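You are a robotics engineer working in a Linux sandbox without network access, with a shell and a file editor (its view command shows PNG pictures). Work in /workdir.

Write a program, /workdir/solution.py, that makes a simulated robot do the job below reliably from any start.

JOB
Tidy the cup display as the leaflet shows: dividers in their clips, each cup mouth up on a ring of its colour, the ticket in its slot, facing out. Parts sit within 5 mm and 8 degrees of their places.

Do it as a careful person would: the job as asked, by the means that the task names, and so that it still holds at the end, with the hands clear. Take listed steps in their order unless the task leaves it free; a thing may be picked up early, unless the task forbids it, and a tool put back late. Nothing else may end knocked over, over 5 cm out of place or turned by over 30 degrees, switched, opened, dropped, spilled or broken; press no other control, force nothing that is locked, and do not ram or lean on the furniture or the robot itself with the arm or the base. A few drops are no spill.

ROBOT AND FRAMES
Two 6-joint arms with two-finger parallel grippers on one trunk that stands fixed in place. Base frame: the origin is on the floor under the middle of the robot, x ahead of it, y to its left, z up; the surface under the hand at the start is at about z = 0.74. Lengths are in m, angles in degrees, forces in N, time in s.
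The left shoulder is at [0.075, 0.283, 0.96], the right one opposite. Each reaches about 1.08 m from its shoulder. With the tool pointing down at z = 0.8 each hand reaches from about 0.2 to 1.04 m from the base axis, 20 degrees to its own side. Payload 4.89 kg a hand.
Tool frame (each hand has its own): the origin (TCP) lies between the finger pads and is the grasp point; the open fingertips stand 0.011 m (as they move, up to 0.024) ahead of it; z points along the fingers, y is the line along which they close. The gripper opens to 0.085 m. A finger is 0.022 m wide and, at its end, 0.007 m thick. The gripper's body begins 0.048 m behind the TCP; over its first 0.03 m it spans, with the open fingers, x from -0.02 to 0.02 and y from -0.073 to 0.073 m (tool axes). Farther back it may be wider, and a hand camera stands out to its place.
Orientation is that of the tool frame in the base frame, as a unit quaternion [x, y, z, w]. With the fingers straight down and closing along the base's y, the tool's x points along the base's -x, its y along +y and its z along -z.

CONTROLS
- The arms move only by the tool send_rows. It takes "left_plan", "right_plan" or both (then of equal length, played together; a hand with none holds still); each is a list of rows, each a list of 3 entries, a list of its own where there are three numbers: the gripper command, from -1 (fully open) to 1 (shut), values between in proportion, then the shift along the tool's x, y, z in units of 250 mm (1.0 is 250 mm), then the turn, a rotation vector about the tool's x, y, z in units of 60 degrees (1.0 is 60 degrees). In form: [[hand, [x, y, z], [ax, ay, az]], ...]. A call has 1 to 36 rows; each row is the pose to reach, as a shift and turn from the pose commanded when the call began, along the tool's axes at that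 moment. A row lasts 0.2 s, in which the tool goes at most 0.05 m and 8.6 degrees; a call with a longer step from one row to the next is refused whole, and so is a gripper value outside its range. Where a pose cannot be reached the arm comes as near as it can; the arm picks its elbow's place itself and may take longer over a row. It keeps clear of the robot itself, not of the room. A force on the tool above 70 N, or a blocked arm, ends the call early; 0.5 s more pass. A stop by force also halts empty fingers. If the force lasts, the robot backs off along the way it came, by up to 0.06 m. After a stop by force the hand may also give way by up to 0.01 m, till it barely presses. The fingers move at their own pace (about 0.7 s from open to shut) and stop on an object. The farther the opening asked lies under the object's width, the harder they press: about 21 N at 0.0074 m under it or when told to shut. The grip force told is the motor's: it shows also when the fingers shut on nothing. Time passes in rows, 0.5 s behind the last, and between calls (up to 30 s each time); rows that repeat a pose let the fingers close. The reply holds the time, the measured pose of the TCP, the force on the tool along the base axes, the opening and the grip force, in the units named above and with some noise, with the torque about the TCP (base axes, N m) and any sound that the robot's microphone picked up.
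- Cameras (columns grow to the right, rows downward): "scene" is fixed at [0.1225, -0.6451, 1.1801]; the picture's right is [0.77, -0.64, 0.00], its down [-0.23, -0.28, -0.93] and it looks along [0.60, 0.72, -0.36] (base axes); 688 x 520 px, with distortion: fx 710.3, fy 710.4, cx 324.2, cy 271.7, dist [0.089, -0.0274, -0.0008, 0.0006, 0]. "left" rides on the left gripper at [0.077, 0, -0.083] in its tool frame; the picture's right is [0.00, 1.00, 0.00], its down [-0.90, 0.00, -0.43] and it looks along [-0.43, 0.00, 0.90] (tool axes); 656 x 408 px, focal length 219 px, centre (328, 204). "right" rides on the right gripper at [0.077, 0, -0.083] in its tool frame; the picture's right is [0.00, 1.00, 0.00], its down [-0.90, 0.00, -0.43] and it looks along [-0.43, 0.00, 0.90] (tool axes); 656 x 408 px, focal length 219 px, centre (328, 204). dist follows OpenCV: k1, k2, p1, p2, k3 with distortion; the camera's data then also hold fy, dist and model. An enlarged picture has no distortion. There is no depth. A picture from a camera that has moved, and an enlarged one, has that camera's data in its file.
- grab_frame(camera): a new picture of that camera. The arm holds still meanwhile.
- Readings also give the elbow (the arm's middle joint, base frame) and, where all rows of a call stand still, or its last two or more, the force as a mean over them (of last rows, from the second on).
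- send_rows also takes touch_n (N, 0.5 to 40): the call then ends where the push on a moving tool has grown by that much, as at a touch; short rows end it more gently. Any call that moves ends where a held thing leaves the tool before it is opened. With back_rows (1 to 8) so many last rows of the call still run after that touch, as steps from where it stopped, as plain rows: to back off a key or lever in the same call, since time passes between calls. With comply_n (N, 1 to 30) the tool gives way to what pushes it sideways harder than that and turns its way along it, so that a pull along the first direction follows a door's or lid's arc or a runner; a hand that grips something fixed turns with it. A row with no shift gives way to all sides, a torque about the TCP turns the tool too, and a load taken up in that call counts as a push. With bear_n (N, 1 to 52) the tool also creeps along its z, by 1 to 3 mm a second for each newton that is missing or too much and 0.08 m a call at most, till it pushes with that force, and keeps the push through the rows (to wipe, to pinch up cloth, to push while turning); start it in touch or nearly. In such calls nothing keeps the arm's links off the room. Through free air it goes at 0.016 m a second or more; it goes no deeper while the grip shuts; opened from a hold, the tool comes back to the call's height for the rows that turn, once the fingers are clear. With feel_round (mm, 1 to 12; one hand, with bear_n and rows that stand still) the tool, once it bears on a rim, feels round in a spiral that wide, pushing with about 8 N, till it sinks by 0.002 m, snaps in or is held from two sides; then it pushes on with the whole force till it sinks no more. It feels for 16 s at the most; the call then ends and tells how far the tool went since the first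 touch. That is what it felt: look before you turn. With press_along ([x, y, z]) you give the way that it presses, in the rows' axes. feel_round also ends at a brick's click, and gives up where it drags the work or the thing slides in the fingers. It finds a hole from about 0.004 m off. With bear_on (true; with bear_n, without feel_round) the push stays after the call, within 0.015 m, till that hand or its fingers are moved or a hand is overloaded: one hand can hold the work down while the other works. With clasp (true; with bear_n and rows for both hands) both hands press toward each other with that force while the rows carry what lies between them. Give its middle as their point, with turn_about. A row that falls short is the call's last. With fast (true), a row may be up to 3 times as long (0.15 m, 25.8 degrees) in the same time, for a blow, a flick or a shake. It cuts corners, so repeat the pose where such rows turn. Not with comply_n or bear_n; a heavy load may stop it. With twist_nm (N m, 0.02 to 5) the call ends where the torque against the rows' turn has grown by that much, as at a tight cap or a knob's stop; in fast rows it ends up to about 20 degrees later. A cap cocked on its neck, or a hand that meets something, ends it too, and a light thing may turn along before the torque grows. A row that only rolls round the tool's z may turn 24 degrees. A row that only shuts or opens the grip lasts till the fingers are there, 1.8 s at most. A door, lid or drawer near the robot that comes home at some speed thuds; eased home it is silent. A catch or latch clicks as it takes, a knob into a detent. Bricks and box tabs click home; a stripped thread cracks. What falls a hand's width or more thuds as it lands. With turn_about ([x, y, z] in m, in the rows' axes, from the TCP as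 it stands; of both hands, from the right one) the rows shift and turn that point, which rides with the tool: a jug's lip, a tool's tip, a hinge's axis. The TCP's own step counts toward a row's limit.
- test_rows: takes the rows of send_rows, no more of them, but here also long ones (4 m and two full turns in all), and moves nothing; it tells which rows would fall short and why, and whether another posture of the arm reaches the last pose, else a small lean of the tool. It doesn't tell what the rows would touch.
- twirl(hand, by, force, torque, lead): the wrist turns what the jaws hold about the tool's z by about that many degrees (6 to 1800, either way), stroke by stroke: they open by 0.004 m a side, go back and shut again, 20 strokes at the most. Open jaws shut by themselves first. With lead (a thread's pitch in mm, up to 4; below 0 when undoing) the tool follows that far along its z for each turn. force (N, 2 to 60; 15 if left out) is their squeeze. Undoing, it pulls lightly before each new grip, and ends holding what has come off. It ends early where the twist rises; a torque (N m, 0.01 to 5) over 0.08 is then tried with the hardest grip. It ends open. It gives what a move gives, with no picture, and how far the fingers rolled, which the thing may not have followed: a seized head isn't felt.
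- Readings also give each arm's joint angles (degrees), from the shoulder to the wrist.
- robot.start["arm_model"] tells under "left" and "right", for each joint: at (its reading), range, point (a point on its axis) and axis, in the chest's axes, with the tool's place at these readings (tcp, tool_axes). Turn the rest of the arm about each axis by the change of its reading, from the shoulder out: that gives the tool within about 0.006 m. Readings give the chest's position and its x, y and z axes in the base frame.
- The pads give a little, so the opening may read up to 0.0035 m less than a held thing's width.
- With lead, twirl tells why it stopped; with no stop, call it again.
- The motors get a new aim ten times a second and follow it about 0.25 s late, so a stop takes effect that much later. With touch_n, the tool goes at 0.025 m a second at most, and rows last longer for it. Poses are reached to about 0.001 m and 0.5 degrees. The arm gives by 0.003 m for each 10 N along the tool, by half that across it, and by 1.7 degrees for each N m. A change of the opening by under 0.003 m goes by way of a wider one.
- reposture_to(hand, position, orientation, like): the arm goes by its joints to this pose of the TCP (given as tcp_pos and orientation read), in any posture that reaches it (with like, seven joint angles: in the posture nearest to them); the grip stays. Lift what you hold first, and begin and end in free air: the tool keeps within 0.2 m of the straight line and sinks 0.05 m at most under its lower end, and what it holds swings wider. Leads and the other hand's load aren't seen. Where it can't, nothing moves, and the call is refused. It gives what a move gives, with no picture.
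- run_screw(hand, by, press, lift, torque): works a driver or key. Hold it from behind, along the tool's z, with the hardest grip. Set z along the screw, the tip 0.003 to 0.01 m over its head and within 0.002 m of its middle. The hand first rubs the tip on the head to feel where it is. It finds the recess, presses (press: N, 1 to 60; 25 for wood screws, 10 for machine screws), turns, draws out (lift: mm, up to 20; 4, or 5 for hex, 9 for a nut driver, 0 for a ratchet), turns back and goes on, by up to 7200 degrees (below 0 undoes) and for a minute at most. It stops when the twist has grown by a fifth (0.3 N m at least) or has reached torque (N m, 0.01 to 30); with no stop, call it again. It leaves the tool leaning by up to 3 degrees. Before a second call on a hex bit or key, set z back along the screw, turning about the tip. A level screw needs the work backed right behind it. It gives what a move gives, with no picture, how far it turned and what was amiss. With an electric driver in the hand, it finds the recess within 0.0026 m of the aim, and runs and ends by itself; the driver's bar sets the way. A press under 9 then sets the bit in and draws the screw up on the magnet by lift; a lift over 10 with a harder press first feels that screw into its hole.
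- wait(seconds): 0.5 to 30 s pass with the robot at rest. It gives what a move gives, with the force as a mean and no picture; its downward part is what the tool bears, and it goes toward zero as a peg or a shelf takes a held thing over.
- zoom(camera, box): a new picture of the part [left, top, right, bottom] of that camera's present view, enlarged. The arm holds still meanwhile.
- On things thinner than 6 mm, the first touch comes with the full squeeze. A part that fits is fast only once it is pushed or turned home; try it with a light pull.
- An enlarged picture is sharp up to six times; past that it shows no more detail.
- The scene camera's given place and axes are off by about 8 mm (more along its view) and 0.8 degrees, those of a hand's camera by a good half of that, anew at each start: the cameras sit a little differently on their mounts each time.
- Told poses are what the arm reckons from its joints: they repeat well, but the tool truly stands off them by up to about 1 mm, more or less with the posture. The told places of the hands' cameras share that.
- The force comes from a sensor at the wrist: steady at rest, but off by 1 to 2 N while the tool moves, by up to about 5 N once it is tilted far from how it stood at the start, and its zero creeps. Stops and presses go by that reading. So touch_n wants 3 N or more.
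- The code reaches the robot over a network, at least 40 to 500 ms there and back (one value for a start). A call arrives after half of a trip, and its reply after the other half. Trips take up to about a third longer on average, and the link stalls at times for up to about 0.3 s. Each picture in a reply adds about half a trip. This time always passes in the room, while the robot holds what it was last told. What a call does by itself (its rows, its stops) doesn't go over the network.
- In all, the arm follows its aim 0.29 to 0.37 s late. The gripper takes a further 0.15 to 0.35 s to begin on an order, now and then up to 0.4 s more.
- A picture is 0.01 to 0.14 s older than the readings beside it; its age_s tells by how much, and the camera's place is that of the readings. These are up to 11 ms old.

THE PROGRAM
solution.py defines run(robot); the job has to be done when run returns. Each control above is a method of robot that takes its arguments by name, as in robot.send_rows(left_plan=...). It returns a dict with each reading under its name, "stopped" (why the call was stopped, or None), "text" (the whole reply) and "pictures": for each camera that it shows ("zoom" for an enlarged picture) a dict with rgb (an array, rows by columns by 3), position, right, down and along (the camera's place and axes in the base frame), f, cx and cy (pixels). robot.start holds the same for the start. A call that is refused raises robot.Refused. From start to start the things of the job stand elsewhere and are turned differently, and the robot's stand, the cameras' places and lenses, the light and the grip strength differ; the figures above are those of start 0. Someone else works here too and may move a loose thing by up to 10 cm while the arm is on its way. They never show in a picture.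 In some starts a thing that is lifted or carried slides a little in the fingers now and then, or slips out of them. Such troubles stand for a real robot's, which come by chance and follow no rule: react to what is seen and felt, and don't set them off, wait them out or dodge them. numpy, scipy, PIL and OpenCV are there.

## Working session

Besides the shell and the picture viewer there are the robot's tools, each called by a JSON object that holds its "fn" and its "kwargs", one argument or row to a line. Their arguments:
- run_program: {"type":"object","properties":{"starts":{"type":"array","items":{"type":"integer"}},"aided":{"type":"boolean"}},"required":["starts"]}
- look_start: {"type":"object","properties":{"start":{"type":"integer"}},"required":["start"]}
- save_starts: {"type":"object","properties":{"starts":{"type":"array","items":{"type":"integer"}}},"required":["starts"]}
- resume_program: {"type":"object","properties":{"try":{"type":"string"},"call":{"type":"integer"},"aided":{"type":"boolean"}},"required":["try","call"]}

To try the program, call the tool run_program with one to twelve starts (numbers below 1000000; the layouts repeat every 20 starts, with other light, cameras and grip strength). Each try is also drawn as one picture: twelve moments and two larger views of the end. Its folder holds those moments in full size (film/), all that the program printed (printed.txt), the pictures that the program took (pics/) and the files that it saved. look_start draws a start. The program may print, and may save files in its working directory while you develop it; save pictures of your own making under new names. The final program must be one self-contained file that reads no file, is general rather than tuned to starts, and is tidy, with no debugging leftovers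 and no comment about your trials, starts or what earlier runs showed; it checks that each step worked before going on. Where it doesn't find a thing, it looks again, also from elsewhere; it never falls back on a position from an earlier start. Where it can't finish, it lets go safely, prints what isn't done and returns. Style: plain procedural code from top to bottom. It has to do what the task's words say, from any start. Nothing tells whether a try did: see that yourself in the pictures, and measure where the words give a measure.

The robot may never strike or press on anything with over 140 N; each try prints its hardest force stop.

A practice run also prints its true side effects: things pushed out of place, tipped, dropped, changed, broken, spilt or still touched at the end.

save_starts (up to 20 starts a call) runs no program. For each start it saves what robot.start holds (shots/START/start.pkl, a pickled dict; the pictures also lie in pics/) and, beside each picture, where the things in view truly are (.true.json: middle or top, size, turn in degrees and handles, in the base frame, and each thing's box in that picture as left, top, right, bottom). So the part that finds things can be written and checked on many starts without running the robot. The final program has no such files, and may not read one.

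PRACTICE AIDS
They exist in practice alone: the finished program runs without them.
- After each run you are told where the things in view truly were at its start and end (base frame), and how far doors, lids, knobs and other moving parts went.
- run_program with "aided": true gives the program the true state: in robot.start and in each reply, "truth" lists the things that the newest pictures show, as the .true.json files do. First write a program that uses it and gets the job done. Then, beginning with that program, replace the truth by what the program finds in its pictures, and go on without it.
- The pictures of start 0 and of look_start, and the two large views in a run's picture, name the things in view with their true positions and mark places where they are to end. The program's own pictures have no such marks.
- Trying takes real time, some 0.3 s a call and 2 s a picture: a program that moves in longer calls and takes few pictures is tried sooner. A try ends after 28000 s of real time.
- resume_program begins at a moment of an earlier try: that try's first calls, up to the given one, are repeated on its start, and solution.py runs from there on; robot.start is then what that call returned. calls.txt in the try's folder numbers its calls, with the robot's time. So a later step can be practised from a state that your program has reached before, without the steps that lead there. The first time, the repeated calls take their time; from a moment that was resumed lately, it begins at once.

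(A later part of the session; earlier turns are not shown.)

```bash
cd /workdir; sed -n '20,30p' /tmp/mon.txt; cat > tools/n.sh <<'EOF'
#!/bin/bash
# n.sh run -> tidy notes
sed 's/Traceback.*Trouble: //; s/; the commanded pose.*//; s/stopped in row/R/; s/the force on the tool changed by as much as was asked/touch/; s/  */ /g; s/true tilt/tt/' /workdir/runs/$1/notes.txt | grep -v "fit shelf" | cut -c1-${2:-165}
EOF
chmod +x tools/n.sh; tools/n.sh 013_start1 | head -45
```

```text
16.2 364684 python3.13
13:37:14
Mem:            3984        2167        1650          13         391        1817
13.6 392804 python3.13
16.5 371752 python3.13
16.3 370376 python3.13
13:37:59
Mem:            3984        2375        1454          13         379        1609
10.9 437576 python3.13
16.7 430756 python3.13
13.6 407952 python3.13
[c44 v22 t84] calib 0.2700125950914335 [ 0.6948 -0.08 0.7524] -6.305917511774191
[c44 v22 t84] STOCK False 11 [('divider', [0.665, -0.396, 0.791], 0), ('divider', [0.665, -0.35, 0.791], 0), ('green cup', [0.503, -0.277, 0.765], 83), ('green cup',
[c66 v32 t150] STOCK False 11 [('divider', [0.665, -0.395, 0.791], 0), ('divider', [0.665, -0.35, 0.791], 0), ('green cup', [0.503, -0.277, 0.765], 83), ('green cup'
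[c66 v32 t150] == TAKE divider right lean 0 final 1 goal [0.707 0.03 0.797] tilt 0 score -0.4 at [ 664.8 -350.4 791.2] tilt 0.2 | err [-0.2 -0.4 0.2] tt 0 yaw 0.0
[c68 v33 t164] fit divider seen 1.00/55 moved [-0. -0.4 -0. ] 0.1
[c72 v33 t171] gripped 0.0027 20.9
[c74 v33 t172] !! R 17 (right hand): the held thing left the tool
[c75 v34 t176] fit divider seen 0.00/19 moved [-0.7 0.1 4.1] 2.4
[c75 v34 t176] TROUBLE the divider has left the fingers | 
[c100 v44 t226] STOCK False 11 [('divider', [0.665, -0.396, 0.791], 1), ('green cup', [0.503, -0.277, 0.765], 83), ('green cup', [0.772, 0.264, 0.765], 83), ('green 
[c122 v54 t280] STOCK False 11 [('divider', [0.665, -0.396, 0.791], 1), ('green cup', [0.503, -0.277, 0.765], 83), ('green cup', [0.772, 0.264, 0.765], 83), ('green 
[c122 v54 t280] == TAKE divider right lean 0 final 1 goal [0.707 0.03 0.797] tilt 0 score -0.3 at [ 664.9 -395.9 790.8] tilt 0.7 | err [-0.1 -0.9 -0.2] tt 0 yaw 0.0
[c124 v55 t290] fit divider seen 1.00/56 moved [-0. -0.3 0. ] 0.2
[c128 v55 t297] gripped 0.0027 21.1
[c133 v57 t307] fit divider seen 0.70/101 moved [ 0.4 -0. -9.7] 0.7
[c133 v57 t307] held 0.0027 21.0 at [708.4 29.9 852.5] tilt 1.1 | err [ 0.4 -1.1 -0.5] tt 1 yaw -7.0
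[c136 v59 t309] fit divider seen 0.60/99 moved [ 0. -0. -0.1] 0.0
[c136 v59 t309] held 0.0027 21.0 at [707. 29.7 843.9] tilt 0.2 | err [ 1. -0.3 -0.1] tt 1 yaw -7.0
[c139 v60 t311] !! R 2 (right hand): touch
[c139 v60 t314] insert 0 0.0 left -0.0008 [ 0.3 -0.3 1.2]
[c139 v60 t314] letgo 0.0027 21.0 [ 0.1 -0.9 1. ] [-0.1 -0.1 -0.8]
[c143 v62 t317] fit divider seen 0.84/141 moved [-0. -0.6 1.2] 0.7
[c143 v62 t317] done at [706.8 29.2 797.8] tilt 0.3 | err [ 0.8 -0.8 0.8] tt 0 yaw -6.0 [-0.1 -0.7 0.4]
[c143 v62 t317] TROUBLE no way was found to bring a divider to its place | 
[c167 v72 t366] STOCK False 11 [('divider', [0.706, 0.03, 0.798], 0), ('green cup', [0.503, -0.277, 0.765], 83), ('green cup', [0.772, 0.264, 0.765], 83), ('green cu
[c189 v82 t418] STOCK False 11 [('divider', [0.707, 0.03, 0.798], 0), ('green cup', [0.503, -0.277, 0.765], 83), ('green cup', [0.772, 0.264, 0.765], 83), ('green cu
[c189 v82 t418] TROUBLE no way was found to bring a divider to its place | 
[c211 v92 t472] STOCK False 11 [('divider', [0.706, 0.03, 0.798], 0), ('green cup', [0.503, -0.277, 0.765], 83), ('green cup', [0.772, 0.264, 0.765], 83), ('green cu
[c233 v102 t524] STOCK False 11 [('divider', [0.707, 0.03, 0.798], 0), ('green cup', [0.503, -0.277, 0.765], 83), ('green cup', [0.772, 0.264, 0.765], 83), ('green c
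[c233 v102 t524] TROUBLE no way was found to bring a divider to its place | 
[c255 v112 t579] STOCK False 11 [('divider', [0.707, 0.03, 0.797], 0), ('green cup', [0.503, -0.277, 0.765], 83), ('green cup', [0.772, 0.264, 0.765], 83), ('green c
[c277 v122 t630] STOCK False 11 [('divider', [0.707, 0.03, 0.798], 0), ('green cup', [0.503, -0.277, 0.765], 83), ('green cup', [0.772, 0.264, 0.765], 83), ('green c
[c277 v122 t630] TROUBLE no way was found to bring a divider to its place | 
[c299 v132 t685] STOCK False 11 [('divider', [0.706, 0.03, 0.798], 0), ('green cup', [0.503, -0.277, 0.765], 83), ('green cup', [0.772, 0.264, 0.765], 83), ('green c
[c321 v142 t738] STOCK False 11 [('divider', [0.707, 0.03, 0.798], 0), ('green cup', [0.503, -0.277, 0.765], 83), ('green cup', [0.772, 0.264, 0.765], 83), ('green c
[c321 v142 t738] TROUBLE no way was found to bring a divider to its place | 
[c343 v152 t792] STOCK False 11 [('divider', [0.706, 0.03, 0.798], 0), ('green cup', [0.503, -0.277, 0.765], 83), ('green cup', [0.772, 0.264, 0.765], 83), ('green c
[c365 v162 t845] STOCK False 11 [('divider', [0.707, 0.03, 0.798], 0), ('green cup', [0.503, -0.277, 0.765], 83), ('green cup', [0.772, 0.264, 0.765], 83), ('green c
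[c365 v162 t845] TROUBLE no way was found to bring a divider to its place | 
[c387 v172 t899] STOCK False 11 [('divider', [0.706, 0.03, 0.798], 0), ('green cup', [0.503, -0.277, 0.765], 83), ('green cup', [0.772, 0.264, 0.765], 83), ('green c
[c409 v182 t952] STOCK False 11 [('divider', [0.707, 0.03, 0.798], 0), ('green cup', [0.503, -0.277, 0.765], 83), ('green cup', [0.772, 0.264, 0.765], 83), ('green c
[c409 v182 t952] TROUBLE no way was found to bring a divider to its place | 
[c431 v192 t1006] STOCK False 11 [('divider', [0.706, 0.03, 0.798], 0), ('green cup', [0.503, -0.278, 0.765], 83), ('green cup', [0.772, 0.264, 0.765], 83), ('green 
[c453 v202 t1058] STOCK False 11 [('divider', [0.707, 0.03, 0.798], 0), ('green cup', [0.503, -0.277, 0.765], 83), ('green cup', [0.772, 0.264, 0.765], 83), ('green 
[c453 v202 t1058] TROUBLE no way was found to bring a divider to its place | 
```

View /workdir/runs/013_start0/film.png

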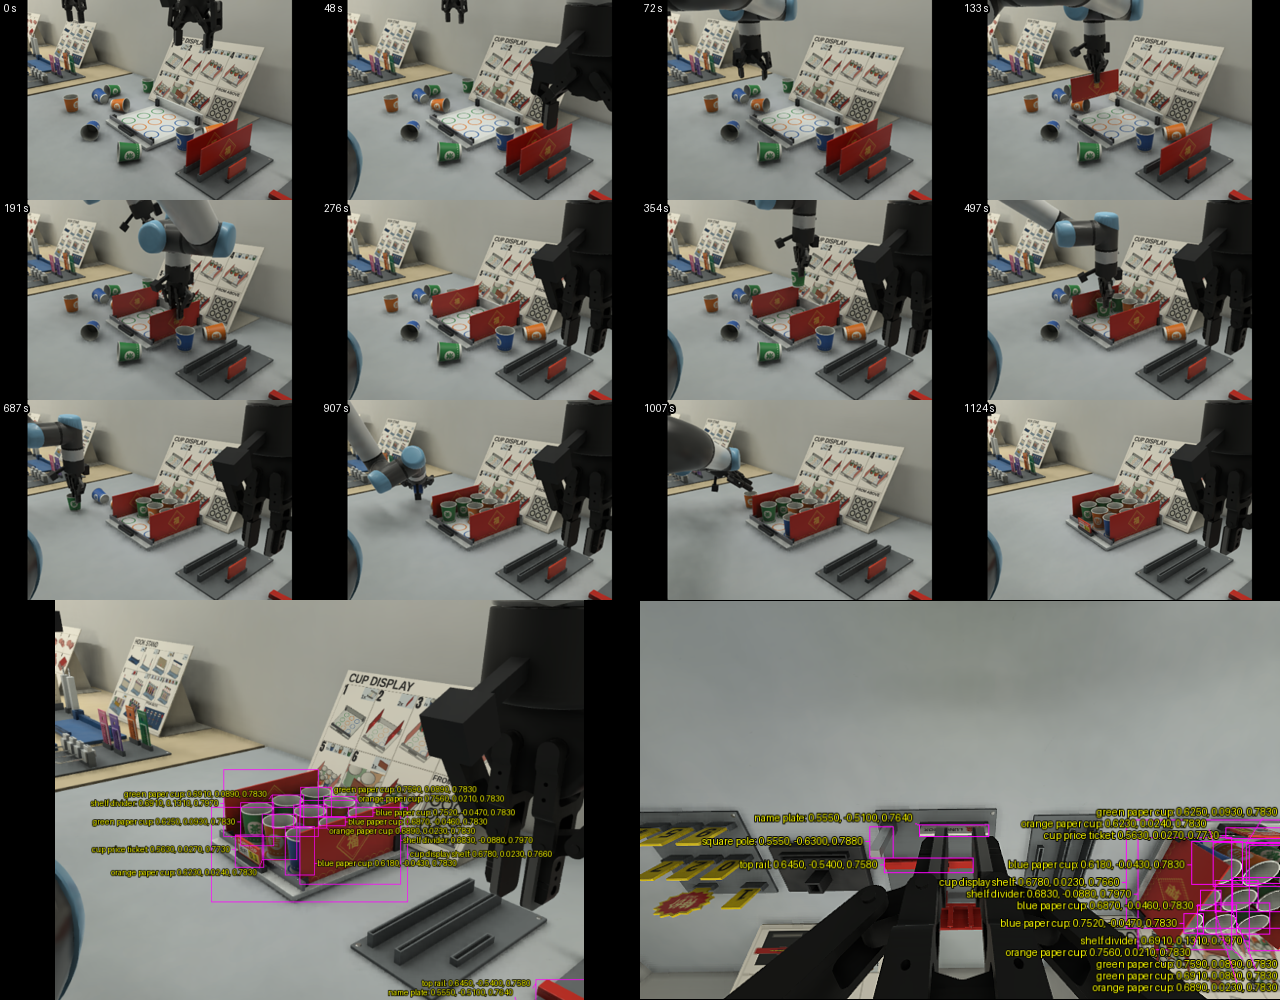

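```bash
cd /workdir; wc -l src/*.py; cat src/p1_core.py
```

```text
  1423 src/all.py
   326 src/p1_core.py
   396 src/p2_vision.py
   223 src/p3_plan.py
   478 src/p4_job.py
  2846 total
"""Tidies the cup display: dividers into their clips, cups onto their rings, ticket into its slot.

Everything is found with the hands' cameras. Poses are 4 x 4 matrices, lengths are in m and
angles in degrees.
"""
from itertools import product
from types import SimpleNamespace

import cv2
import numpy as np
from scipy import ndimage
from scipy.optimize import least_squares, minimize
from scipy.spatial.transform import Rotation

# The robot.
SIDE = {"left": 1, "right": -1}
OTHER = {"left": "right", "right": "left"}
ARM_BASE = np.array([0.06, 0.42, 0.96])
UPPER_ARM, FOREARM, WRIST_ASIDE, WRIST_AHEAD, HAND_LENGTH = 0.425, 0.392, 0.134, 0.1, 0.242
JOINT_RANGE = np.array([[-100, 100], [-70, 100], [14, 155], [-40, 220], [22, 158], [-168, 168]])
TRUNK_FRONT = 0.23
OPEN, FINGER_WIDTH = 0.085, 0.022
CAMERA = np.array([[0, -0.9026, -0.4305, 0.077], [1, 0, 0, 0], [0, -0.4305, 0.9026, -0.083], [0, 0, 0, 1]])

# The shelf, from its middle ring: x toward its back wall, y to the left, z up from its floor.
FLOOR = 0.012
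RINGS = np.array([[x, y, 0] for x in (0.067, 0, -0.067) for y in (0.067, -0.067, 0)])
RING_RADII = (0.0216, 0.0250)
CLIP_Y = 0.1105
SLOT_X, SLOT_DEPTH = -0.122, 0.010
SHELF_PARTS = [([-0.131, -0.125, -FLOOR], [0.1115, 0.125, 0]),
               ([-0.112, -0.125, 0], [-0.107, 0.125, 0.018]),
               ([0.1065, -0.125, 0], [0.1115, 0.125, 0.040]),
               ([-0.129, -0.038, 0], [-0.116, 0.038, 0.010])]

# The parts, from their middles. A cup's z points to its mouth, a plate's y across its faces.
CUP_HALF, CUP_FOOT, CUP_RIM, CUP_SLOPE = 0.0315, 0.0208, 0.0285, 5.7
CUP_PRINT = (-0.025, 0.029)
CUP_LYING = (83, 0.025)
CUP_GIVE = 0.0035
PLATE_HALF = {"divider": np.array([0.105, 0.0015, 0.045]), "ticket": np.array([0.035, 0.002, 0.021])}
RACK_FLOOR = 0.006
LEAFLET_WIDTH, LEAFLET_LENGTH = 0.42, 0.31
HUES = {"red": (0, 15), "orange": (27, 12), "green": (130, 40), "blue": (220, 28)}
CUP_COLOURS = ("green", "orange", "blue")

UP = np.array([0, 0, 1.0])
TOOL_DOWN = np.diag([-1.0, 1, -1, 1])

S = SimpleNamespace()


class Trouble(Exception):
    """A step did not go as planned."""


# ---------------------------------------------------------------- poses

def shift(offset):
    offset = np.asarray(offset, float)
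    pose = np.tile(np.eye(4), offset.shape[:-1] + (1, 1))
    pose[..., :3, 3] = offset
    return pose


def turn(vector):
    vector = np.asarray(vector, float)
    pose = np.tile(np.eye(4), vector.shape[:-1] + (1, 1))
    matrices = Rotation.from_rotvec(vector.reshape(-1, 3), degrees=True).as_matrix()
    pose[..., :3, :3] = matrices.reshape(vector.shape + (3,))
    return pose


def about(axis, angle):
    return turn(np.multiply.outer(angle, np.eye(3)["xyz".index(axis)]))


def raised(pose, height):
    return shift(np.multiply.outer(height, UP)) @ pose


def inverse(pose):
    return np.linalg.inv(pose)


def rotation_of(pose):
    return Rotation.from_matrix(pose[..., :3, :3]).as_rotvec(degrees=True)


def carried(pose, points):
    return points @ np.swapaxes(pose[..., :3, :3], -1, -2) + pose[..., None, :3, 3]


def length(vectors):
    return np.sqrt((np.asarray(vectors) ** 2).sum(-1))


def unit(vectors):
    return vectors / (length(vectors)[..., None] + 1e-12)


def heading(vectors):
    return np.degrees(np.arctan2(vectors[..., 1], vectors[..., 0]))


def toward(angle):
    angle = np.radians(angle)
    return np.stack([np.cos(angle), np.sin(angle), np.zeros_like(angle)], -1)


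def tilt(pose):
    return np.degrees(np.arccos(np.clip(pose[..., 2, 2], -1, 1)))


def wrapped(angle):
    return (angle + 180) % 360 - 180


def grid(*axes):
    return np.stack(np.meshgrid(*axes, indexing="ij"), -1).astype(float)


def tool_pose(values):
    """A tool pose from x, y, z, its lean about the base's x and y, and its spin."""
    values = np.asarray(values, float)
    return shift(values[..., :3]) @ turn(values[..., 3:] * [1, 1, 0]) @ about("z", values[..., 5]) @ TOOL_DOWN


def tool_values(pose):
    upright = pose @ TOOL_DOWN
    lean = unit(np.cross(UP, upright[:3, 2])) * tilt(upright)
    return np.r_[pose[:3, 3], lean[:2], heading((turn(-lean) @ upright)[:3, 0])]


# ---------------------------------------------------------------- the arms and the room they need

def posture(hand, poses):
    """The six joint angles and the corners of the arm, from the wrist to the shoulder."""
    side = SIDE[hand]
    base = ARM_BASE * [1, side, 1]
    tool_x, tool_z = poses[..., :3, 0], poses[..., :3, 2]
    wrist = poses[..., :3, 3] - HAND_LENGTH * tool_z
    out = np.maximum(length((wrist - base)[..., :2]), WRIST_ASIDE + 0.01)
    swing = heading(wrist - base) + side * np.degrees(np.arcsin(WRIST_ASIDE / out))
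    ahead, aside = toward(swing), toward(swing + 90)
    axis = unit(np.cross(tool_z, aside))
    knuckle = wrist - WRIST_AHEAD * axis
    far, high = ((knuckle - base) * ahead).sum(-1), knuckle[..., 2] - base[2]
    bend = np.arccos(np.clip((far ** 2 + high ** 2 - UPPER_ARM ** 2 - FOREARM ** 2) / (2 * UPPER_ARM * FOREARM), -1, 1))
    lift = np.arctan2(far, high) - np.arctan2(FOREARM * np.sin(bend), UPPER_ARM + FOREARM * np.cos(bend))
    pitch = np.arctan2(-axis[..., 2], (axis * ahead).sum(-1))
    yaw = np.arccos(np.clip((tool_z * aside).sum(-1), -1, 1))
    roll = np.arctan2((np.cross(axis, tool_x) * tool_z).sum(-1), -(tool_x * axis).sum(-1))
    angles = np.degrees(np.stack([-np.radians(swing), lift, bend, lift + bend - pitch, yaw, roll], -1))
    elbow = base + UPPER_ARM * (np.sin(lift)[..., None] * ahead + np.cos(lift)[..., None] * UP)
    inward = -side * WRIST_ASIDE * aside
    corners = [wrist, knuckle, knuckle - inward, elbow, elbow + inward, base + inward]
    return angles, np.stack(corners, -2)


def reaches(hand, poses, spare=0):
    angles, corners = posture(hand, poses)
    in_range = ((angles > JOINT_RANGE[:, 0] + spare) & (angles < JOINT_RANGE[:, 1] - spare)).all(-1)
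    return in_range & (corners[..., :2, 0].min(-1) > TRUNK_FRONT)


def finger_tip(width):
    return np.sqrt(0.0575 ** 2 - (width / 2 - 0.006) ** 2) - 0.0332


def gripper_balls(width):
    """Balls (x, y, z, radius) in the tool frame that fill the gripper."""
    half, tip = width / 2, finger_tip(width)
    knob = np.array([half + 0.026, tip - 0.051])
    elbow = np.array([np.interp(width, [0, 0.05, OPEN], [0.057, 0.064, 0.065]), -0.063 - 0.28 * width])
    pivot = np.array([half + 0.005, tip - 0.046])
    finger = [[x, half + 0.0035, tip - z, 0.0037] for x in (-0.0078, 0, 0.0078) for z in np.linspace(0.0035, 0.034, 5)]
    finger += [[x, half + 0.0085, tip - z, 0.0044] for x in (-0.0035, 0.0035) for z in np.linspace(0.011, 0.039, 4)]
    for x in (-1, 1):
        finger += [[x * 0.0075, *point, 0.0068] for point in np.linspace(knob, elbow, 4)]
        finger += [[x * 0.006, *(knob + pivot) / 2, 0.007]]
        finger += [[x * 0.0125, *point, 0.0075] for point in np.linspace(pivot, [0.012, -0.078], 4)]
    finger += [[0, 0.012, -0.068, 0.021], [0, 0.03, -0.085, 0.02]]
    body = [[0, 0, -z, 0.043] for z in np.linspace(0.125, 0.2, 4)]
    body += [[-0.04, 0, -0.095, 0.021], [-0.04, 0, -0.115, 0.021], [0.081, 0, -0.099, 0.021], [0.055, 0, -0.114, 0.016]]
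    return np.vstack([finger, np.array(finger) * [1, -1, 1, 1], body])


def placed(poses, balls):
    centres = carried(poses, balls[:, :3])
    return np.concatenate([centres, np.broadcast_to(balls[:, 3:], centres.shape[:-1] + (1,))], -1)


def arm_balls(hand, poses):
    corners = posture(hand, poses)[1]
    balls = []
    for link, shares, radius in ((0, (-0.1, 0.45), 0.06), (1, (-0.1, 0.45), 0.06), (2, np.linspace(0, 1, 8), 0.06),
                                 (4, np.linspace(0, 1, 6), 0.075)):
        start, end = corners[..., link, None, :], corners[..., link + 1, None, :]
        centres = start + np.array(shares)[:, None] * (end - start)
        balls.append(np.concatenate([centres, np.full(centres.shape[:-1] + (1,), radius)], -1))
    return np.concatenate(balls, -2)


def robot_balls(hand, poses, width):
    return np.concatenate([placed(poses, gripper_balls(width)), arm_balls(hand, poses)], -2)


def cup_radius(height):
    return CUP_FOOT + (height + CUP_HALF) * np.tan(np.radians(CUP_SLOPE))


def thing_balls(thing):
    """Balls in the thing's own frame that fill it."""
    if thing.kind == "cup":
        return np.array([[*(toward(angle) * (cup_radius(z) - 0.003) + z * UP), 0.004]
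                         for z in (-0.0275, 0, 0.0275) for angle in range(0, 360, 30)])
    x, y, z = PLATE_HALF[thing.kind]
    spots = grid(np.linspace(y - x, x - y, int(x * 200)), [0], [y - z, 0, z - y]).reshape(-1, 3)
    return np.c_[spots, np.full(len(spots), y)]


def solid_box(pose, low, high):
    low, high = np.array(low), np.array(high)
    return SimpleNamespace(pose=pose @ shift((low + high) / 2), half=(high - low) / 2, cup=False)


def solid_of(thing):
    cup = thing.kind == "cup"
    half = np.array([CUP_RIM, CUP_RIM, CUP_HALF]) if cup else PLATE_HALF[thing.kind]
    return SimpleNamespace(pose=thing.pose, half=half, cup=cup)


def distance_to(solid, points):
    local = (points - solid.pose[:3, 3]) @ solid.pose[:3, :3]
    if solid.cup:
        wall = cup_radius(np.clip(local[..., 2], -CUP_HALF, CUP_HALF)) + 0.001
        beyond = np.stack([length(local[..., :2]) - wall, abs(local[..., 2]) - CUP_HALF], -1)
    else:
        beyond = abs(local) - solid.half
    return length(np.maximum(beyond, 0)) + np.minimum(beyond.max(-1), 0)


def clearance(balls, solids, enough=0.05):
    """The least gap between each set of balls and the solids, counted up to enough."""
    flat = balls.reshape(-1, 4)
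    gaps = np.full(len(flat), enough)
    bottom = flat[:, 2] - flat[:, 3]
    for solid in solids:
        extent = abs(solid.pose[:3, :3]) @ solid.half + enough
        near = np.flatnonzero(bottom < solid.pose[2, 3] + extent[2])
        for axis in (0, 1):
            near = near[abs(flat[near, axis] - solid.pose[axis, 3]) < extent[axis] + flat[near, 3]]
        gaps[near] = np.minimum(gaps[near], distance_to(solid, flat[near, :3]) - flat[near, 3])
    return gaps.reshape(balls.shape[:-1]).min(-1)


def gap_between_arms(hand, poses):
    hull = np.array([[0, 0, -0.02, 0.06], [0, 0, -0.08, 0.075], [0.07, 0, -0.1, 0.035], [0, 0, -0.17, 0.05]])
    other = OTHER[hand]
    own = np.concatenate([placed(poses, hull), arm_balls(hand, poses)], -2)[..., None, :]
    theirs = np.concatenate([placed(tool(other), hull), arm_balls(other, tool(other))], -2)
    return (length(own[..., :3] - theirs[:, :3]) - own[..., 3] - theirs[:, 3]).min((-1, -2))


# ---------------------------------------------------------------- readings and moves

def tool(hand):
    pose = shift(S.reading[hand + "_tcp_pos"])
    pose[:3, :3] = Rotation.from_quat(S.reading[hand + "_orientation"]).as_matrix()
    return pose


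def opening(hand):
    return S.reading[hand + "_gripper_width"]


def squeeze(hand):
    return S.reading[hand + "_gripper_force"]


def wrist_force(hand):
    return np.array(S.reading[hand + "_wrist_force"])


def send(hand, poses, **options):
    """One call through the poses. Returns why it was stopped, or None."""
    steps = inverse(tool(hand)) @ np.array(poses)
    command = float(np.clip(1 - 2 * S.width[hand] / OPEN, -1, 1))
    rows = [[command, (step[:3, 3] / 0.25).tolist(), (rotation_of(step) / 60).tolist()] for step in steps]
    S.reading = S.robot.send_rows(**{hand + "_plan": rows}, **options)
    return S.reading["stopped"]


def follow(hand, path, step=0.04, **options):
    """Takes the tool in straight legs through the poses. Returns why it was stopped, or None."""
    rows = [tool(hand)]
    for goal in path:
        start = rows[-1]
        leg = inverse(start) @ goal
        count = int(max(length(leg[:3, 3]) / step, length(rotation_of(leg)) / 7.5)) + 1
        shares = np.arange(1, count + 1)[:, None] / count
        rows.extend(start @ shift(shares * leg[:3, 3]) @ turn(shares * rotation_of(leg)))
    rows = np.array(rows[1:])
    while len(rows):
        within = length(rotation_of(inverse(tool(hand)) @ rows[:34])) < 150
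        count = int(np.cumprod(within).sum())
        stopped = send(hand, rows[:count], **options)
        if stopped:
            return stopped
        miss = inverse(tool(hand)) @ rows[count - 1]
        if length(miss[:3, 3]) > 0.009 or length(rotation_of(miss)) > 2:
            return "the arm fell short"
        rows = rows[count:]
    return None


def move(hand, *path, **options):
    stopped = follow(hand, path, **options)
    if stopped:
        raise Trouble(f"a move of the {hand} hand ended early ({stopped})")


def set_fingers(hand, width):
    S.width[hand] = width
    send(hand, [tool(hand)] * 2)
```

```bash
cd /workdir; cat src/p2_vision.py
```

```text
# ---------------------------------------------------------------- pictures

def camera(view):
    return view.tool @ CAMERA @ S.mount[view.hand]


def project(view, points):
    """The pixels of points, and how far ahead of the camera they lie."""
    pose = camera(view)
    local = (points - pose[:3, 3]) @ pose[:3, :3]
    depth = np.maximum(local[..., 2], 1e-3)
    return local[..., :2] / depth[..., None] * view.f + view.centre, depth


def pixel(image, pixels):
    rows, columns = image.shape
    return image[np.clip(pixels[..., 1] + 0.5, 0, rows - 1).astype(int),
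                 np.clip(pixels[..., 0] + 0.5, 0, columns - 1).astype(int)]


def view_of(hand, picture):
    """A picture as maps of light and of each colour, with the part that the robot leaves free."""
    axes = np.array([picture["right"], picture["down"], picture["along"]]).T
    pose = tool(hand)
    pose[:3, :3] = Rotation.from_matrix(axes @ CAMERA[:3, :3].T).as_matrix()
    view = SimpleNamespace(hand=hand, tool=pose, f=picture["f"], centre=np.array([picture["cx"], picture["cy"]]) - 0.5)
    rgb = cv2.GaussianBlur(picture["rgb"].astype(np.float32) + 1, (0, 0), 0.6)
    free = np.ones(rgb.shape[:2], np.uint8)
    balls = np.vstack([placed(pose, gripper_balls(opening(hand))[:-4]),
                       robot_balls(OTHER[hand], tool(OTHER[hand]), opening(OTHER[hand]))])
    for centre, depth, radius in zip(*project(view, balls[:, :3]), balls[:, 3]):
        if depth > radius + 0.015 and length(centre - view.centre) < 2.5 * view.f:
            cv2.circle(free, tuple(centre.round().astype(int).tolist()), int((radius + 0.002) / depth * view.f), 0, -1)
    beside = cv2.erode(free, np.ones((61, 61))) == 0
    black = cv2.dilate(np.uint8(beside & (rgb.max(2) < 0.25 * np.percentile(rgb, 80))), np.ones((5, 5)))
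    view.free = np.pad(((free > 0) & (black == 0))[3:-3, 3:-3], 3)
    if hand not in S.white:
        plain = rgb[view.free & (rgb.min(2) > 0.7 * rgb.max(2))]
        S.white[hand] = np.median(plain[plain[:, 1] > np.median(plain[:, 1])], axis=0)
    rgb = rgb / S.white[hand]
    hue, saturation, value = cv2.split(cv2.cvtColor(rgb, cv2.COLOR_RGB2HSV))
    view.maps, view.shows = {"light": np.log(rgb.mean(2) + 0.05) * 0.6, "dark": -rgb.min(2)}, {}
    for colour, (middle, spread) in HUES.items():
        match = np.clip((spread - abs(wrapped(hue - middle))) / 5 + 0.5, 0, 1)
        view.maps[colour] = match * saturation * value
        view.shows[colour] = match * np.clip((saturation - 0.25) / 0.2, 0, 1) * (value > 0.1)
    return view


def look(hand):
    return view_of(hand, S.robot.grab_frame(camera=hand)["pictures"][hand])


def in_sight(view, points, solids=()):
    """Which points lie in the free part of the picture with none of the solids before them."""
    clear = pixel(view.free, project(view, points)[0])
    for solid in solids:
        eye = (camera(view)[:3, 3] - solid.pose[:3, 3]) @ solid.pose[:3, :3]
        rays = (points - solid.pose[:3, 3]) @ solid.pose[:3, :3] - eye + 1e-9
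        near, far = (-solid.half - eye) / rays, (solid.half - eye) / rays
        enter, leave = np.minimum(near, far).max(-1), np.maximum(near, far).min(-1)
        clear = clear & ~((enter < leave) & (enter < 0.995) & (leave > 0))
    return clear


# ---------------------------------------------------------------- fitting outlines to edges

def cup_outline(cup, eye):
    """Edges as (map, points, their direction, the side on which the map is lower)."""
    edges = []
    off_axis, cone = length(eye[:2]), cup_radius(eye[2])
    if off_axis - cone > 0.15 * length(eye):
        span = np.degrees(np.arccos(np.clip(cone / off_axis, -1, 1)))
        heights = np.linspace(-0.02, 0.022, 8)
        for side in (-1, 1):
            out = toward(heading(eye) + side * span)
            edges.append((cup.colour, np.outer(cup_radius(heights), out) + np.outer(heights, UP), UP + 0.1 * out, out))
        out = toward(heading(eye) + np.linspace(-0.75, 0.75, 10) * span)
        overhang = 0.0012 * np.clip(eye[2] / off_axis, 0, 2)
        for height, side in ((CUP_PRINT[0], -1), (CUP_PRINT[1] - overhang, 1)):
            edges.append((cup.colour, out * cup_radius(height) + height * UP, np.cross(UP, out), side * UP))
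    if eye[2] - CUP_HALF > 0.35 * length(eye):
        out = toward(np.arange(0, 360, 12))
        edges.append(("light", out * (CUP_RIM - 0.0023) + (CUP_HALF - 0.0008) * UP, np.cross(UP, out), -out))
    return edges


def plate_outline(plate, eye):
    half, axes, edges = PLATE_HALF[plate.kind], np.eye(3), []
    for (a, b), sign_a, sign_b in product(((0, 1), (0, 2), (1, 2)), (-1, 1), (-1, 1)):
        if (sign_a * eye[a] > half[a]) != (sign_b * eye[b] > half[b]):
            along, out = axes[3 - a - b], sign_a * axes[a] + sign_b * axes[b]
            shares = np.linspace(-0.85, 0.85, int(np.clip(along @ half * 800, 2, 20)))
            edges.append(("red", (out + np.outer(shares, along)) * half, along, out))
    return edges


def shelf_outline(shelf, eye):
    out = toward(np.arange(0, 360, 15))
    return [("dark", ring + out * radius, np.cross(UP, out), side * out)
            for ring in RINGS for radius, side in zip(RING_RADII, (-1, 1))]


def find_edges(view, thing, reach, solids):
    """Seeks the thing's outline within reach of where it is expected.

    Gives the outline's points in the thing's frame, for each the normal of the plane through the
    camera and the edge found, in the camera's frame, and whether an edge was there at all.
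    """
    outline = {"cup": cup_outline, "shelf": shelf_outline}.get(thing.kind, plate_outline)
    found = [np.zeros((0, 7))]
    for name, points, along, out in outline(thing, (inverse(thing.pose) @ camera(view))[:3, 3]):
        pixels, depth = project(view, carried(thing.pose, points))
        tangent = unit(project(view, carried(thing.pose, points + 1e-4 * along))[0] - pixels)
        normal = tangent[:, ::-1] * [1, -1]
        normal *= np.sign(((project(view, carried(thing.pose, points + 1e-4 * out))[0] - pixels) * normal).sum(1))[:, None]
        span = float(np.clip(reach * view.f / np.median(depth), 2, 40))
        offsets = np.arange(-int(2 * span) - 2, int(2 * span) + 3) / 2
        spots = pixels[:, None] + normal[:, None] * offsets[:, None]
        profile = sum(ndimage.map_coordinates(view.maps[name], (spots + side * tangent[:, None]).T[::-1], order=1).T
                      for side in (-1, 0, 1)) / 3
        drop = -ndimage.gaussian_filter1d(profile, 1.2, axis=1, order=1, mode="nearest") * 2
        peaks = (drop[:, 1:-1] > drop[:, :-2]) & (drop[:, 1:-1] >= drop[:, 2:]) & pixel(view.free, spots[:, 1:-1])
        strength = drop[:, 1:-1] * peaks
        best = (strength * np.exp(-(offsets[1:-1] / span) ** 2)).argmax(1)
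        before, peak, after = (drop[np.arange(len(best)), best + k] for k in range(3))
        offset = offsets[best + 1] + np.clip((after - before) / (4 * (2 * peak - before - after) + 1e-9), -0.25, 0.25)
        ray = np.c_[(pixels + normal * offset[:, None] - view.centre) / view.f, np.ones(len(best))]
        plane = unit(np.cross(ray, np.c_[tangent, np.zeros(len(best))]))
        there = strength[np.arange(len(best)), best] > 0.02
        found.append(np.c_[points, plane, there][in_sight(view, carried(thing.pose, points), solids)])
    found = np.vstack(found)
    return found[:, :3], found[:, 3:6], found[:, 6] > 0


def edge_misses(view, pose, points, planes):
    """How far the points lie off their edges, in units of what a picture can tell."""
    local = carried(inverse(camera(view)) @ pose, points)
    return (local * planes).sum(1) / np.hypot(0.0004, 0.5 * local[:, 2] / view.f)


def nudge(values):
    return shift(values[:3]) @ turn(values[3:])


def fit(thing, views, play, solids=(), reaches=(0.009, 0.005, 0.0025), frame=None):
    """Moves the thing's outline onto the edges that the views show.

    play tells how far it may shift along and turn about the axes of the frame, which are the
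    base's unless given. Returns the fitted thing, with the share of its outline that was seen.
    """
    thing = SimpleNamespace(**vars(thing))
    frame = shift(thing.pose[:3, 3]) if frame is None else frame
    start, free = inverse(frame) @ thing.pose, np.flatnonzero(play)
    scales = np.diag(play)[free]
    values = np.zeros(len(free))
    for reach in reaches:
        edges = [(view, *find_edges(view, thing, reach, solids)) for view in views]

        def misses(trial):
            pose = frame @ nudge(trial @ scales) @ start
            return np.concatenate([edge_misses(view, pose, points[there], planes[there])
                                   for view, points, planes, there in edges] + [trial])

        for _ in range(3 if len(free) else 0):
            now = misses(values)
            slopes = np.array([(misses(values + 1e-3 * axis) - now) / 1e-3 for axis in np.eye(len(free))])
            weights = 1 / (1 + (now * 0.002 / reach) ** 2)
            weights[-len(free):] = 1
            values = values - np.linalg.solve(slopes * weights @ slopes.T, slopes * weights @ now)
        thing.pose = frame @ nudge(values @ scales) @ start
    hits = np.concatenate([there & (abs(edge_misses(view, thing.pose, points, planes)) < 2)
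                           for view, points, planes, there in edges])
    thing.expected, thing.seen = len(hits), hits.sum() / max(len(hits), 15)
    return thing


# ---------------------------------------------------------------- finding the shelf

def plan_map(view, image, spots):
    """What an image shows at spots of the room, and whether they are in the free part of it."""
    pixels = project(view, spots)[0]
    return pixel(image, pixels), pixel(view.free, pixels)


def search_shelf(view):
    """The shelf by its nine rings, but for which side is its front. None if they don't show."""
    cell = 0.002
    spots = grid(np.arange(0.2, 1.15, cell), np.arange(-0.6, 0.6, cell), [S.table + FLOOR])[:, :, 0]
    radius = length(grid(np.arange(-15, 16), np.arange(-15, 16))) * cell
    ring = np.float32(np.exp(-((radius - np.mean(RING_RADII)) / 0.003) ** 2))
    shade, free = plan_map(view, view.maps["dark"], spots)
    likeness = np.pad(cv2.matchTemplate(shade, ring, cv2.TM_CCOEFF_NORMED), 15) * free
    likeness = cv2.dilate(likeness, np.ones((3, 3))) * 0.8 + 0.2 * likeness
    best = (0.72, None)
    for yaw in range(-45, 45, 2):
        steps = np.round(carried(about("z", yaw), RINGS)[:, :2] / cell).astype(int)
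        total = sum(np.roll(likeness, -step, (0, 1)) for step in steps) / len(RINGS)
        if total.max() > best[0]:
            best = (total.max(), shift(spots[np.unravel_index(total.argmax(), total.shape)]) @ about("z", yaw))
    if best[1] is None:
        return None
    shelf = SimpleNamespace(kind="shelf", pose=best[1], likeness=best[0])
    return fit(shelf, [view], [0.01, 0.01, 0, 0, 0, 3], reaches=(0.006, 0.003))


def face_shelf(views):
    """Turns the shelf's frame by quarters till the ticket's dark holder lies at its front."""
    sides = S.shelf.pose @ about("z", np.arange(4) * 90)
    holder = grid([SLOT_X - 0.003, SLOT_X + 0.003], np.linspace(-0.03, 0.03, 9), [SLOT_DEPTH]).reshape(-1, 3)
    shades = [plan_map(view, view.maps["dark"], carried(sides, holder)) for view in views]
    darkness = sum(((shade + 1) * free).sum(1) for shade, free in shades) / (sum(free.sum(1) for _, free in shades) + 1e-9)
    S.shelf.pose = sides[darkness.argmax()]


def ring_colours(views):
    circle = toward(np.arange(0, 360, 10)) * np.mean(RING_RADII)
    spots = carried(S.shelf.pose, RINGS[:, None] + circle)
    amounts = [sum(plan_map(view, view.maps[colour] * view.free, spots)[0].sum(1) for view in views) for colour in CUP_COLOURS]
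    return [CUP_COLOURS[index] for index in np.argmax(amounts, axis=0)]


def calibrate(views):
    """Finds how the two cameras sit on their mounts, together with the shelf's pose."""
    start, values = S.shelf.pose, np.zeros(16)
    scales = np.array([0.01, 0.01, 0.005, 3] + 2 * [0.005, 0.005, 0.008, 0.7, 0.7, 0.7])

    def adopt(trial):
        real = trial * scales
        S.shelf.pose = start @ shift(real[:3]) @ about("z", real[3])
        S.mount = {"left": nudge(real[4:10]), "right": nudge(real[10:])}

    def misses(trial, edges):
        adopt(trial)
        return np.concatenate([edge_misses(view, S.shelf.pose, points[there], planes[there])
                               for view, points, planes, there in edges] + [trial])

    for reach in (0.01, 0.008, 0.005, 0.003, 0.002):
        edges = [(view, *find_edges(view, S.shelf, reach, ())) for view in views]
        values = least_squares(misses, values, args=(edges,), loss="soft_l1", f_scale=reach * 300, max_nfev=12).x
        adopt(values)
    S.table = S.shelf.pose[2, 3] - FLOOR
    return np.median(abs(misses(values, edges)))


def shelf_solids():
    return [solid_box(S.shelf.pose, low, high) for low, high in SHELF_PARTS]


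# ---------------------------------------------------------------- finding the leaflet

def find_leaflet(views):
    """The leaning plane behind the shelf on which the pictures of all views agree, as a frame at its foot."""
    prints = [cv2.GaussianBlur(view.maps["light"], (0, 0), 2) - cv2.GaussianBlur(view.maps["light"], (0, 0), 6) for view in views]
    x, y = S.shelf.pose[:2, 3]
    sheet = grid([0], np.arange(-0.42, 0.42, 0.005), np.arange(0.08, LEAFLET_LENGTH, 0.005))[0]

    def frame(values):
        return shift([values[0] / 100, y, S.table]) @ about("z", values[1]) @ about("y", values[2])

    def agreement(values):
        shades, free = np.array([plan_map(view, image, carried(frame(values), sheet)) for view, image in zip(views, prints)]).swapaxes(0, 1)
        shades = np.clip(shades, -0.05, 0.05) * free
        columns = (shades.sum(0) ** 2 - (shades ** 2).sum(0)).sum(1) / ((free.sum(0) ** 2).sum(1) + 50)
        return np.convolve(columns, np.ones(round(LEAFLET_WIDTH / 0.005)), "same")

    foot = max(np.arange(x * 100 + 10, x * 100 + 40, 0.7), key=lambda foot: agreement([foot, 0, 30]).max())
    simplex = np.array([foot, 0, 30]) + np.vstack([np.zeros(3), np.diag([0.5, 2, 2])])
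    values = minimize(lambda trial: -agreement(trial).max(), simplex[0], method="Nelder-Mead",
                      options={"initial_simplex": simplex, "maxfev": 60}).x
    middle = sheet[agreement(values).argmax(), 0, 1]
    return frame(values) @ shift([0, middle, 0])


# ---------------------------------------------------------------- finding the dividers and the ticket

def search_plates(kind, views):
    """Thin red plates of this kind that stand in the rack, the best first."""
    cell, half = 0.002, PLATE_HALF[kind]
    top = S.table + RACK_FLOOR + 2 * half[2]
    spots = grid(np.arange(0.3, 1.05, cell), np.arange(-0.7, 0.7, cell), [top - 0.006, top + 0.008])
    shown, free = np.array([plan_map(view, cv2.dilate(view.shows["red"], np.ones((3, 3))), spots) for view in views]).swapaxes(0, 1)
    red = np.float32((1 - 0.5 * (1 - shown) * free).prod(0) * (free.sum(0) > 1))
    reach = int(half[0] / cell) + 10
    offsets = grid(np.arange(-reach, reach + 1), np.arange(-reach, reach + 1), [0])[:, :, 0] * cell
    yaws, scores = np.arange(-90, 90, 3), []
    for yaw in yaws:
        along, across = abs(offsets @ toward(yaw)), abs(offsets @ toward(yaw + 90))
        line = (along < half[0]) & (across < 0.0015)
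        flanks = (along < half[0]) & (abs(across - 0.011) < 0.0015)
        ends = (abs(along - half[0] - 0.01) < 0.007) & (across < 0.0015)
        kernel = line / line.sum() - flanks / flanks.sum() - 0.5 * ends / ends.sum()
        scores.append(cv2.filter2D(red[..., 0], -1, kernel) - cv2.filter2D(red[..., 1], -1, line / line.sum()))
    best, best_yaw, plates = np.max(scores, axis=0), yaws[np.argmax(scores, axis=0)], []
    while best.max() > 0.12 and len(plates) < 4:
        index = np.unravel_index(best.argmax(), best.shape)
        pose = shift([*spots[index][0, :2], top - half[2]]) @ about("z", best_yaw[index])
        plates.append(fit_plate(SimpleNamespace(kind=kind, pose=pose, score=best.max()), views))
        local = abs(carried(inverse(pose), spots[:, :, 0]))
        best[(local[..., 0] < 2 * half[0]) & (local[..., 1] < 0.025)] = 0
    return plates


def rack_under(plate):
    half = PLATE_HALF[plate.kind]
    foot = shift([*plate.pose[:2, 3], S.table]) @ about("z", heading(plate.pose[:3, 0]))
    return [solid_box(foot, [-half[0] - beyond, -wide, 0], [half[0] + beyond, wide, high])
            for beyond, wide, high in ((0.002, 0.0048, 0.026), (0.02, 0.024, RACK_FLOOR))]


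def fit_plate(plate, views):
    return fit(plate, views, [0.01, 0.01, 0.0001, 0.5, 0.1, 3], rack_under(plate))


# ---------------------------------------------------------------- finding the cups

def resting_poses(floor):
    """A cup upright, upside down, and lying every way round, over the origin."""
    lying = raised(about("z", np.arange(0, 360, 20)) @ about("y", CUP_LYING[0]), CUP_LYING[1])
    return raised(np.concatenate([raised(about("y", [0, 180]), CUP_HALF), lying]), floor)


def cup_likeness(colour, poses, views):
    """How well cups at the poses explain the colour: 1 if it is all over their walls and nowhere beside."""
    out = toward(np.arange(0, 360, 36))
    wall = np.vstack([out * cup_radius(z) + z * UP for z in (-0.019, 0.002, 0.022)])
    normals = np.vstack([out] * 3)
    halo = wall + 0.007 * normals
    ends = np.vstack([out[::2] * 0.65 * cup_radius(z) + z * UP for z in (-0.034, 0.034)])
    points = carried(poses, np.vstack([wall, halo, ends]))
    sums = np.zeros((2, 2, len(poses)))
    for view in views:
        eye = np.einsum("ni,nij->nj", camera(view)[:3, 3] - poses[:, :3, 3], poses[:, :3, :3])
        facing = unit(eye) @ (normals - 0.1 * UP).T
        weights = np.c_[np.maximum(facing, 0), 0.5 * (abs(facing) < 0.4), unit(eye)[:, 2:] * np.sign(ends[:, 2]) > -0.1]
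        pixels = project(view, points)[0]
        others = sum(view.shows[name] for name in HUES if name != colour)
        weights = weights * pixel(view.free & (others < 0.5), pixels) * (0.3 / length(eye))[:, None] ** 2
        shown = pixel(view.shows[colour], pixels) * weights
        for part, columns in enumerate((slice(len(wall)), slice(len(wall), None))):
            sums[part] += shown[:, columns].sum(1), weights[:, columns].sum(1)
    return sums[0, 0] / (sums[0, 1] + 3) - sums[1, 0] / (sums[1, 1] + 3)


def floor_under(spots):
    local = carried(inverse(S.shelf.pose), np.asarray(spots))
    low, high = SHELF_PARTS[0]
    return S.table + FLOOR * ((local[..., :2] > low[:2]) & (local[..., :2] < high[:2])).all(-1)


def fit_cup(cup, views, obstacles=(), **options):
    """Fits a cup that rests as it did before."""
    upright = abs(cup.pose[2, 2]) > 0.95
    return fit(cup, views, [0.01, 0.01, 0, 0, 0, 0 if upright else 15], obstacles, **options)


def settle_cup(cup, views, obstacles):
    """Fits a cup in any pose, and takes it as at rest on its floor if it very nearly is."""
    cup = fit_cup(cup, views, obstacles, reaches=(0.012, 0.008))
    free = fit(cup, views, [0.01, 0.01, 0.005, 10, 10, 10], obstacles)
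    x, y, z = free.pose[:3, 3]
    rests = resting_poses(floor_under([[x, y, z]])[0])[:3]
    rests = shift([x, y, 0]) @ about("z", heading(free.pose[:3, 2])) @ rests
    rest = rests[abs(tilt(rests) - tilt(free.pose)).argmin()]
    if abs(tilt(rest) - tilt(free.pose)) > 7 or abs(rest[2, 3] - z) > 0.004:
        free.pose = shift([x, y, z]) @ about("z", heading(free.pose[:3, 2])) @ about("y", tilt(free.pose))
        return free
    free.pose = rest
    return fit_cup(free, views, obstacles, reaches=(0.004, 0.0025))


def search_cups(colour, views, count, known):
    """Up to count cups of this colour besides the known things."""
    spots = grid(np.arange(0.25, 1.12, 0.009), np.arange(-0.6, 0.7, 0.009), [S.table + 0.022]).reshape(-1, 3)
    blobs = [cv2.dilate(cv2.erode(view.shows[colour], np.ones((3, 3))), np.ones((9, 9))) for view in views]
    shown, free = np.array([plan_map(view, blob, spots) for view, blob in zip(views, blobs)]).swapaxes(0, 1)
    spots = spots[(shown * free).sum(0) > 0.25 * free.sum(0) + 0.3]
    poses = (shift(np.c_[spots[:, :2], floor_under(spots)])[:, None] @ resting_poses(0)).reshape(-1, 4, 4)
    scores = np.concatenate([cup_likeness(colour, poses[first:first + 4000], views) for first in range(0, len(poses) + 1, 4000)])
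    cups = []
    obstacles = shelf_solids() + [solid_of(thing) for thing in known]
    for thing in known:
        scores[distance_to(solid_of(thing), poses[:, :3, 3]) < 0.012] = 0
    while len(cups) < count and scores.max(initial=0) > 0.25:
        near = length(poses[:, :3, 3] - poses[scores.argmax(), :3, 3]) < 0.04
        best = poses[scores.argmax()]
        askew = poses[(scores * near * (abs(poses[:, :3, 2] @ best[:3, 2]) < 0.6)).argmax()]
        flipped = poses[(scores * near * (poses[:, :3, 2] @ best[:3, 2] < -0.85)).argmax()]
        fits = [settle_cup(SimpleNamespace(kind="cup", colour=colour, pose=pose), views, obstacles) for pose in (best, askew, flipped)]
        cup = max(fits, key=lambda cup: cup.seen + cup_likeness(colour, cup.pose[None], views)[0])
        scores[near] = 0
        if cup.seen > 0.45 and all(length(cup.pose[:3, 3] - other.pose[:3, 3]) > 0.03 for other in cups):
            cups.append(cup)
    return cups
```

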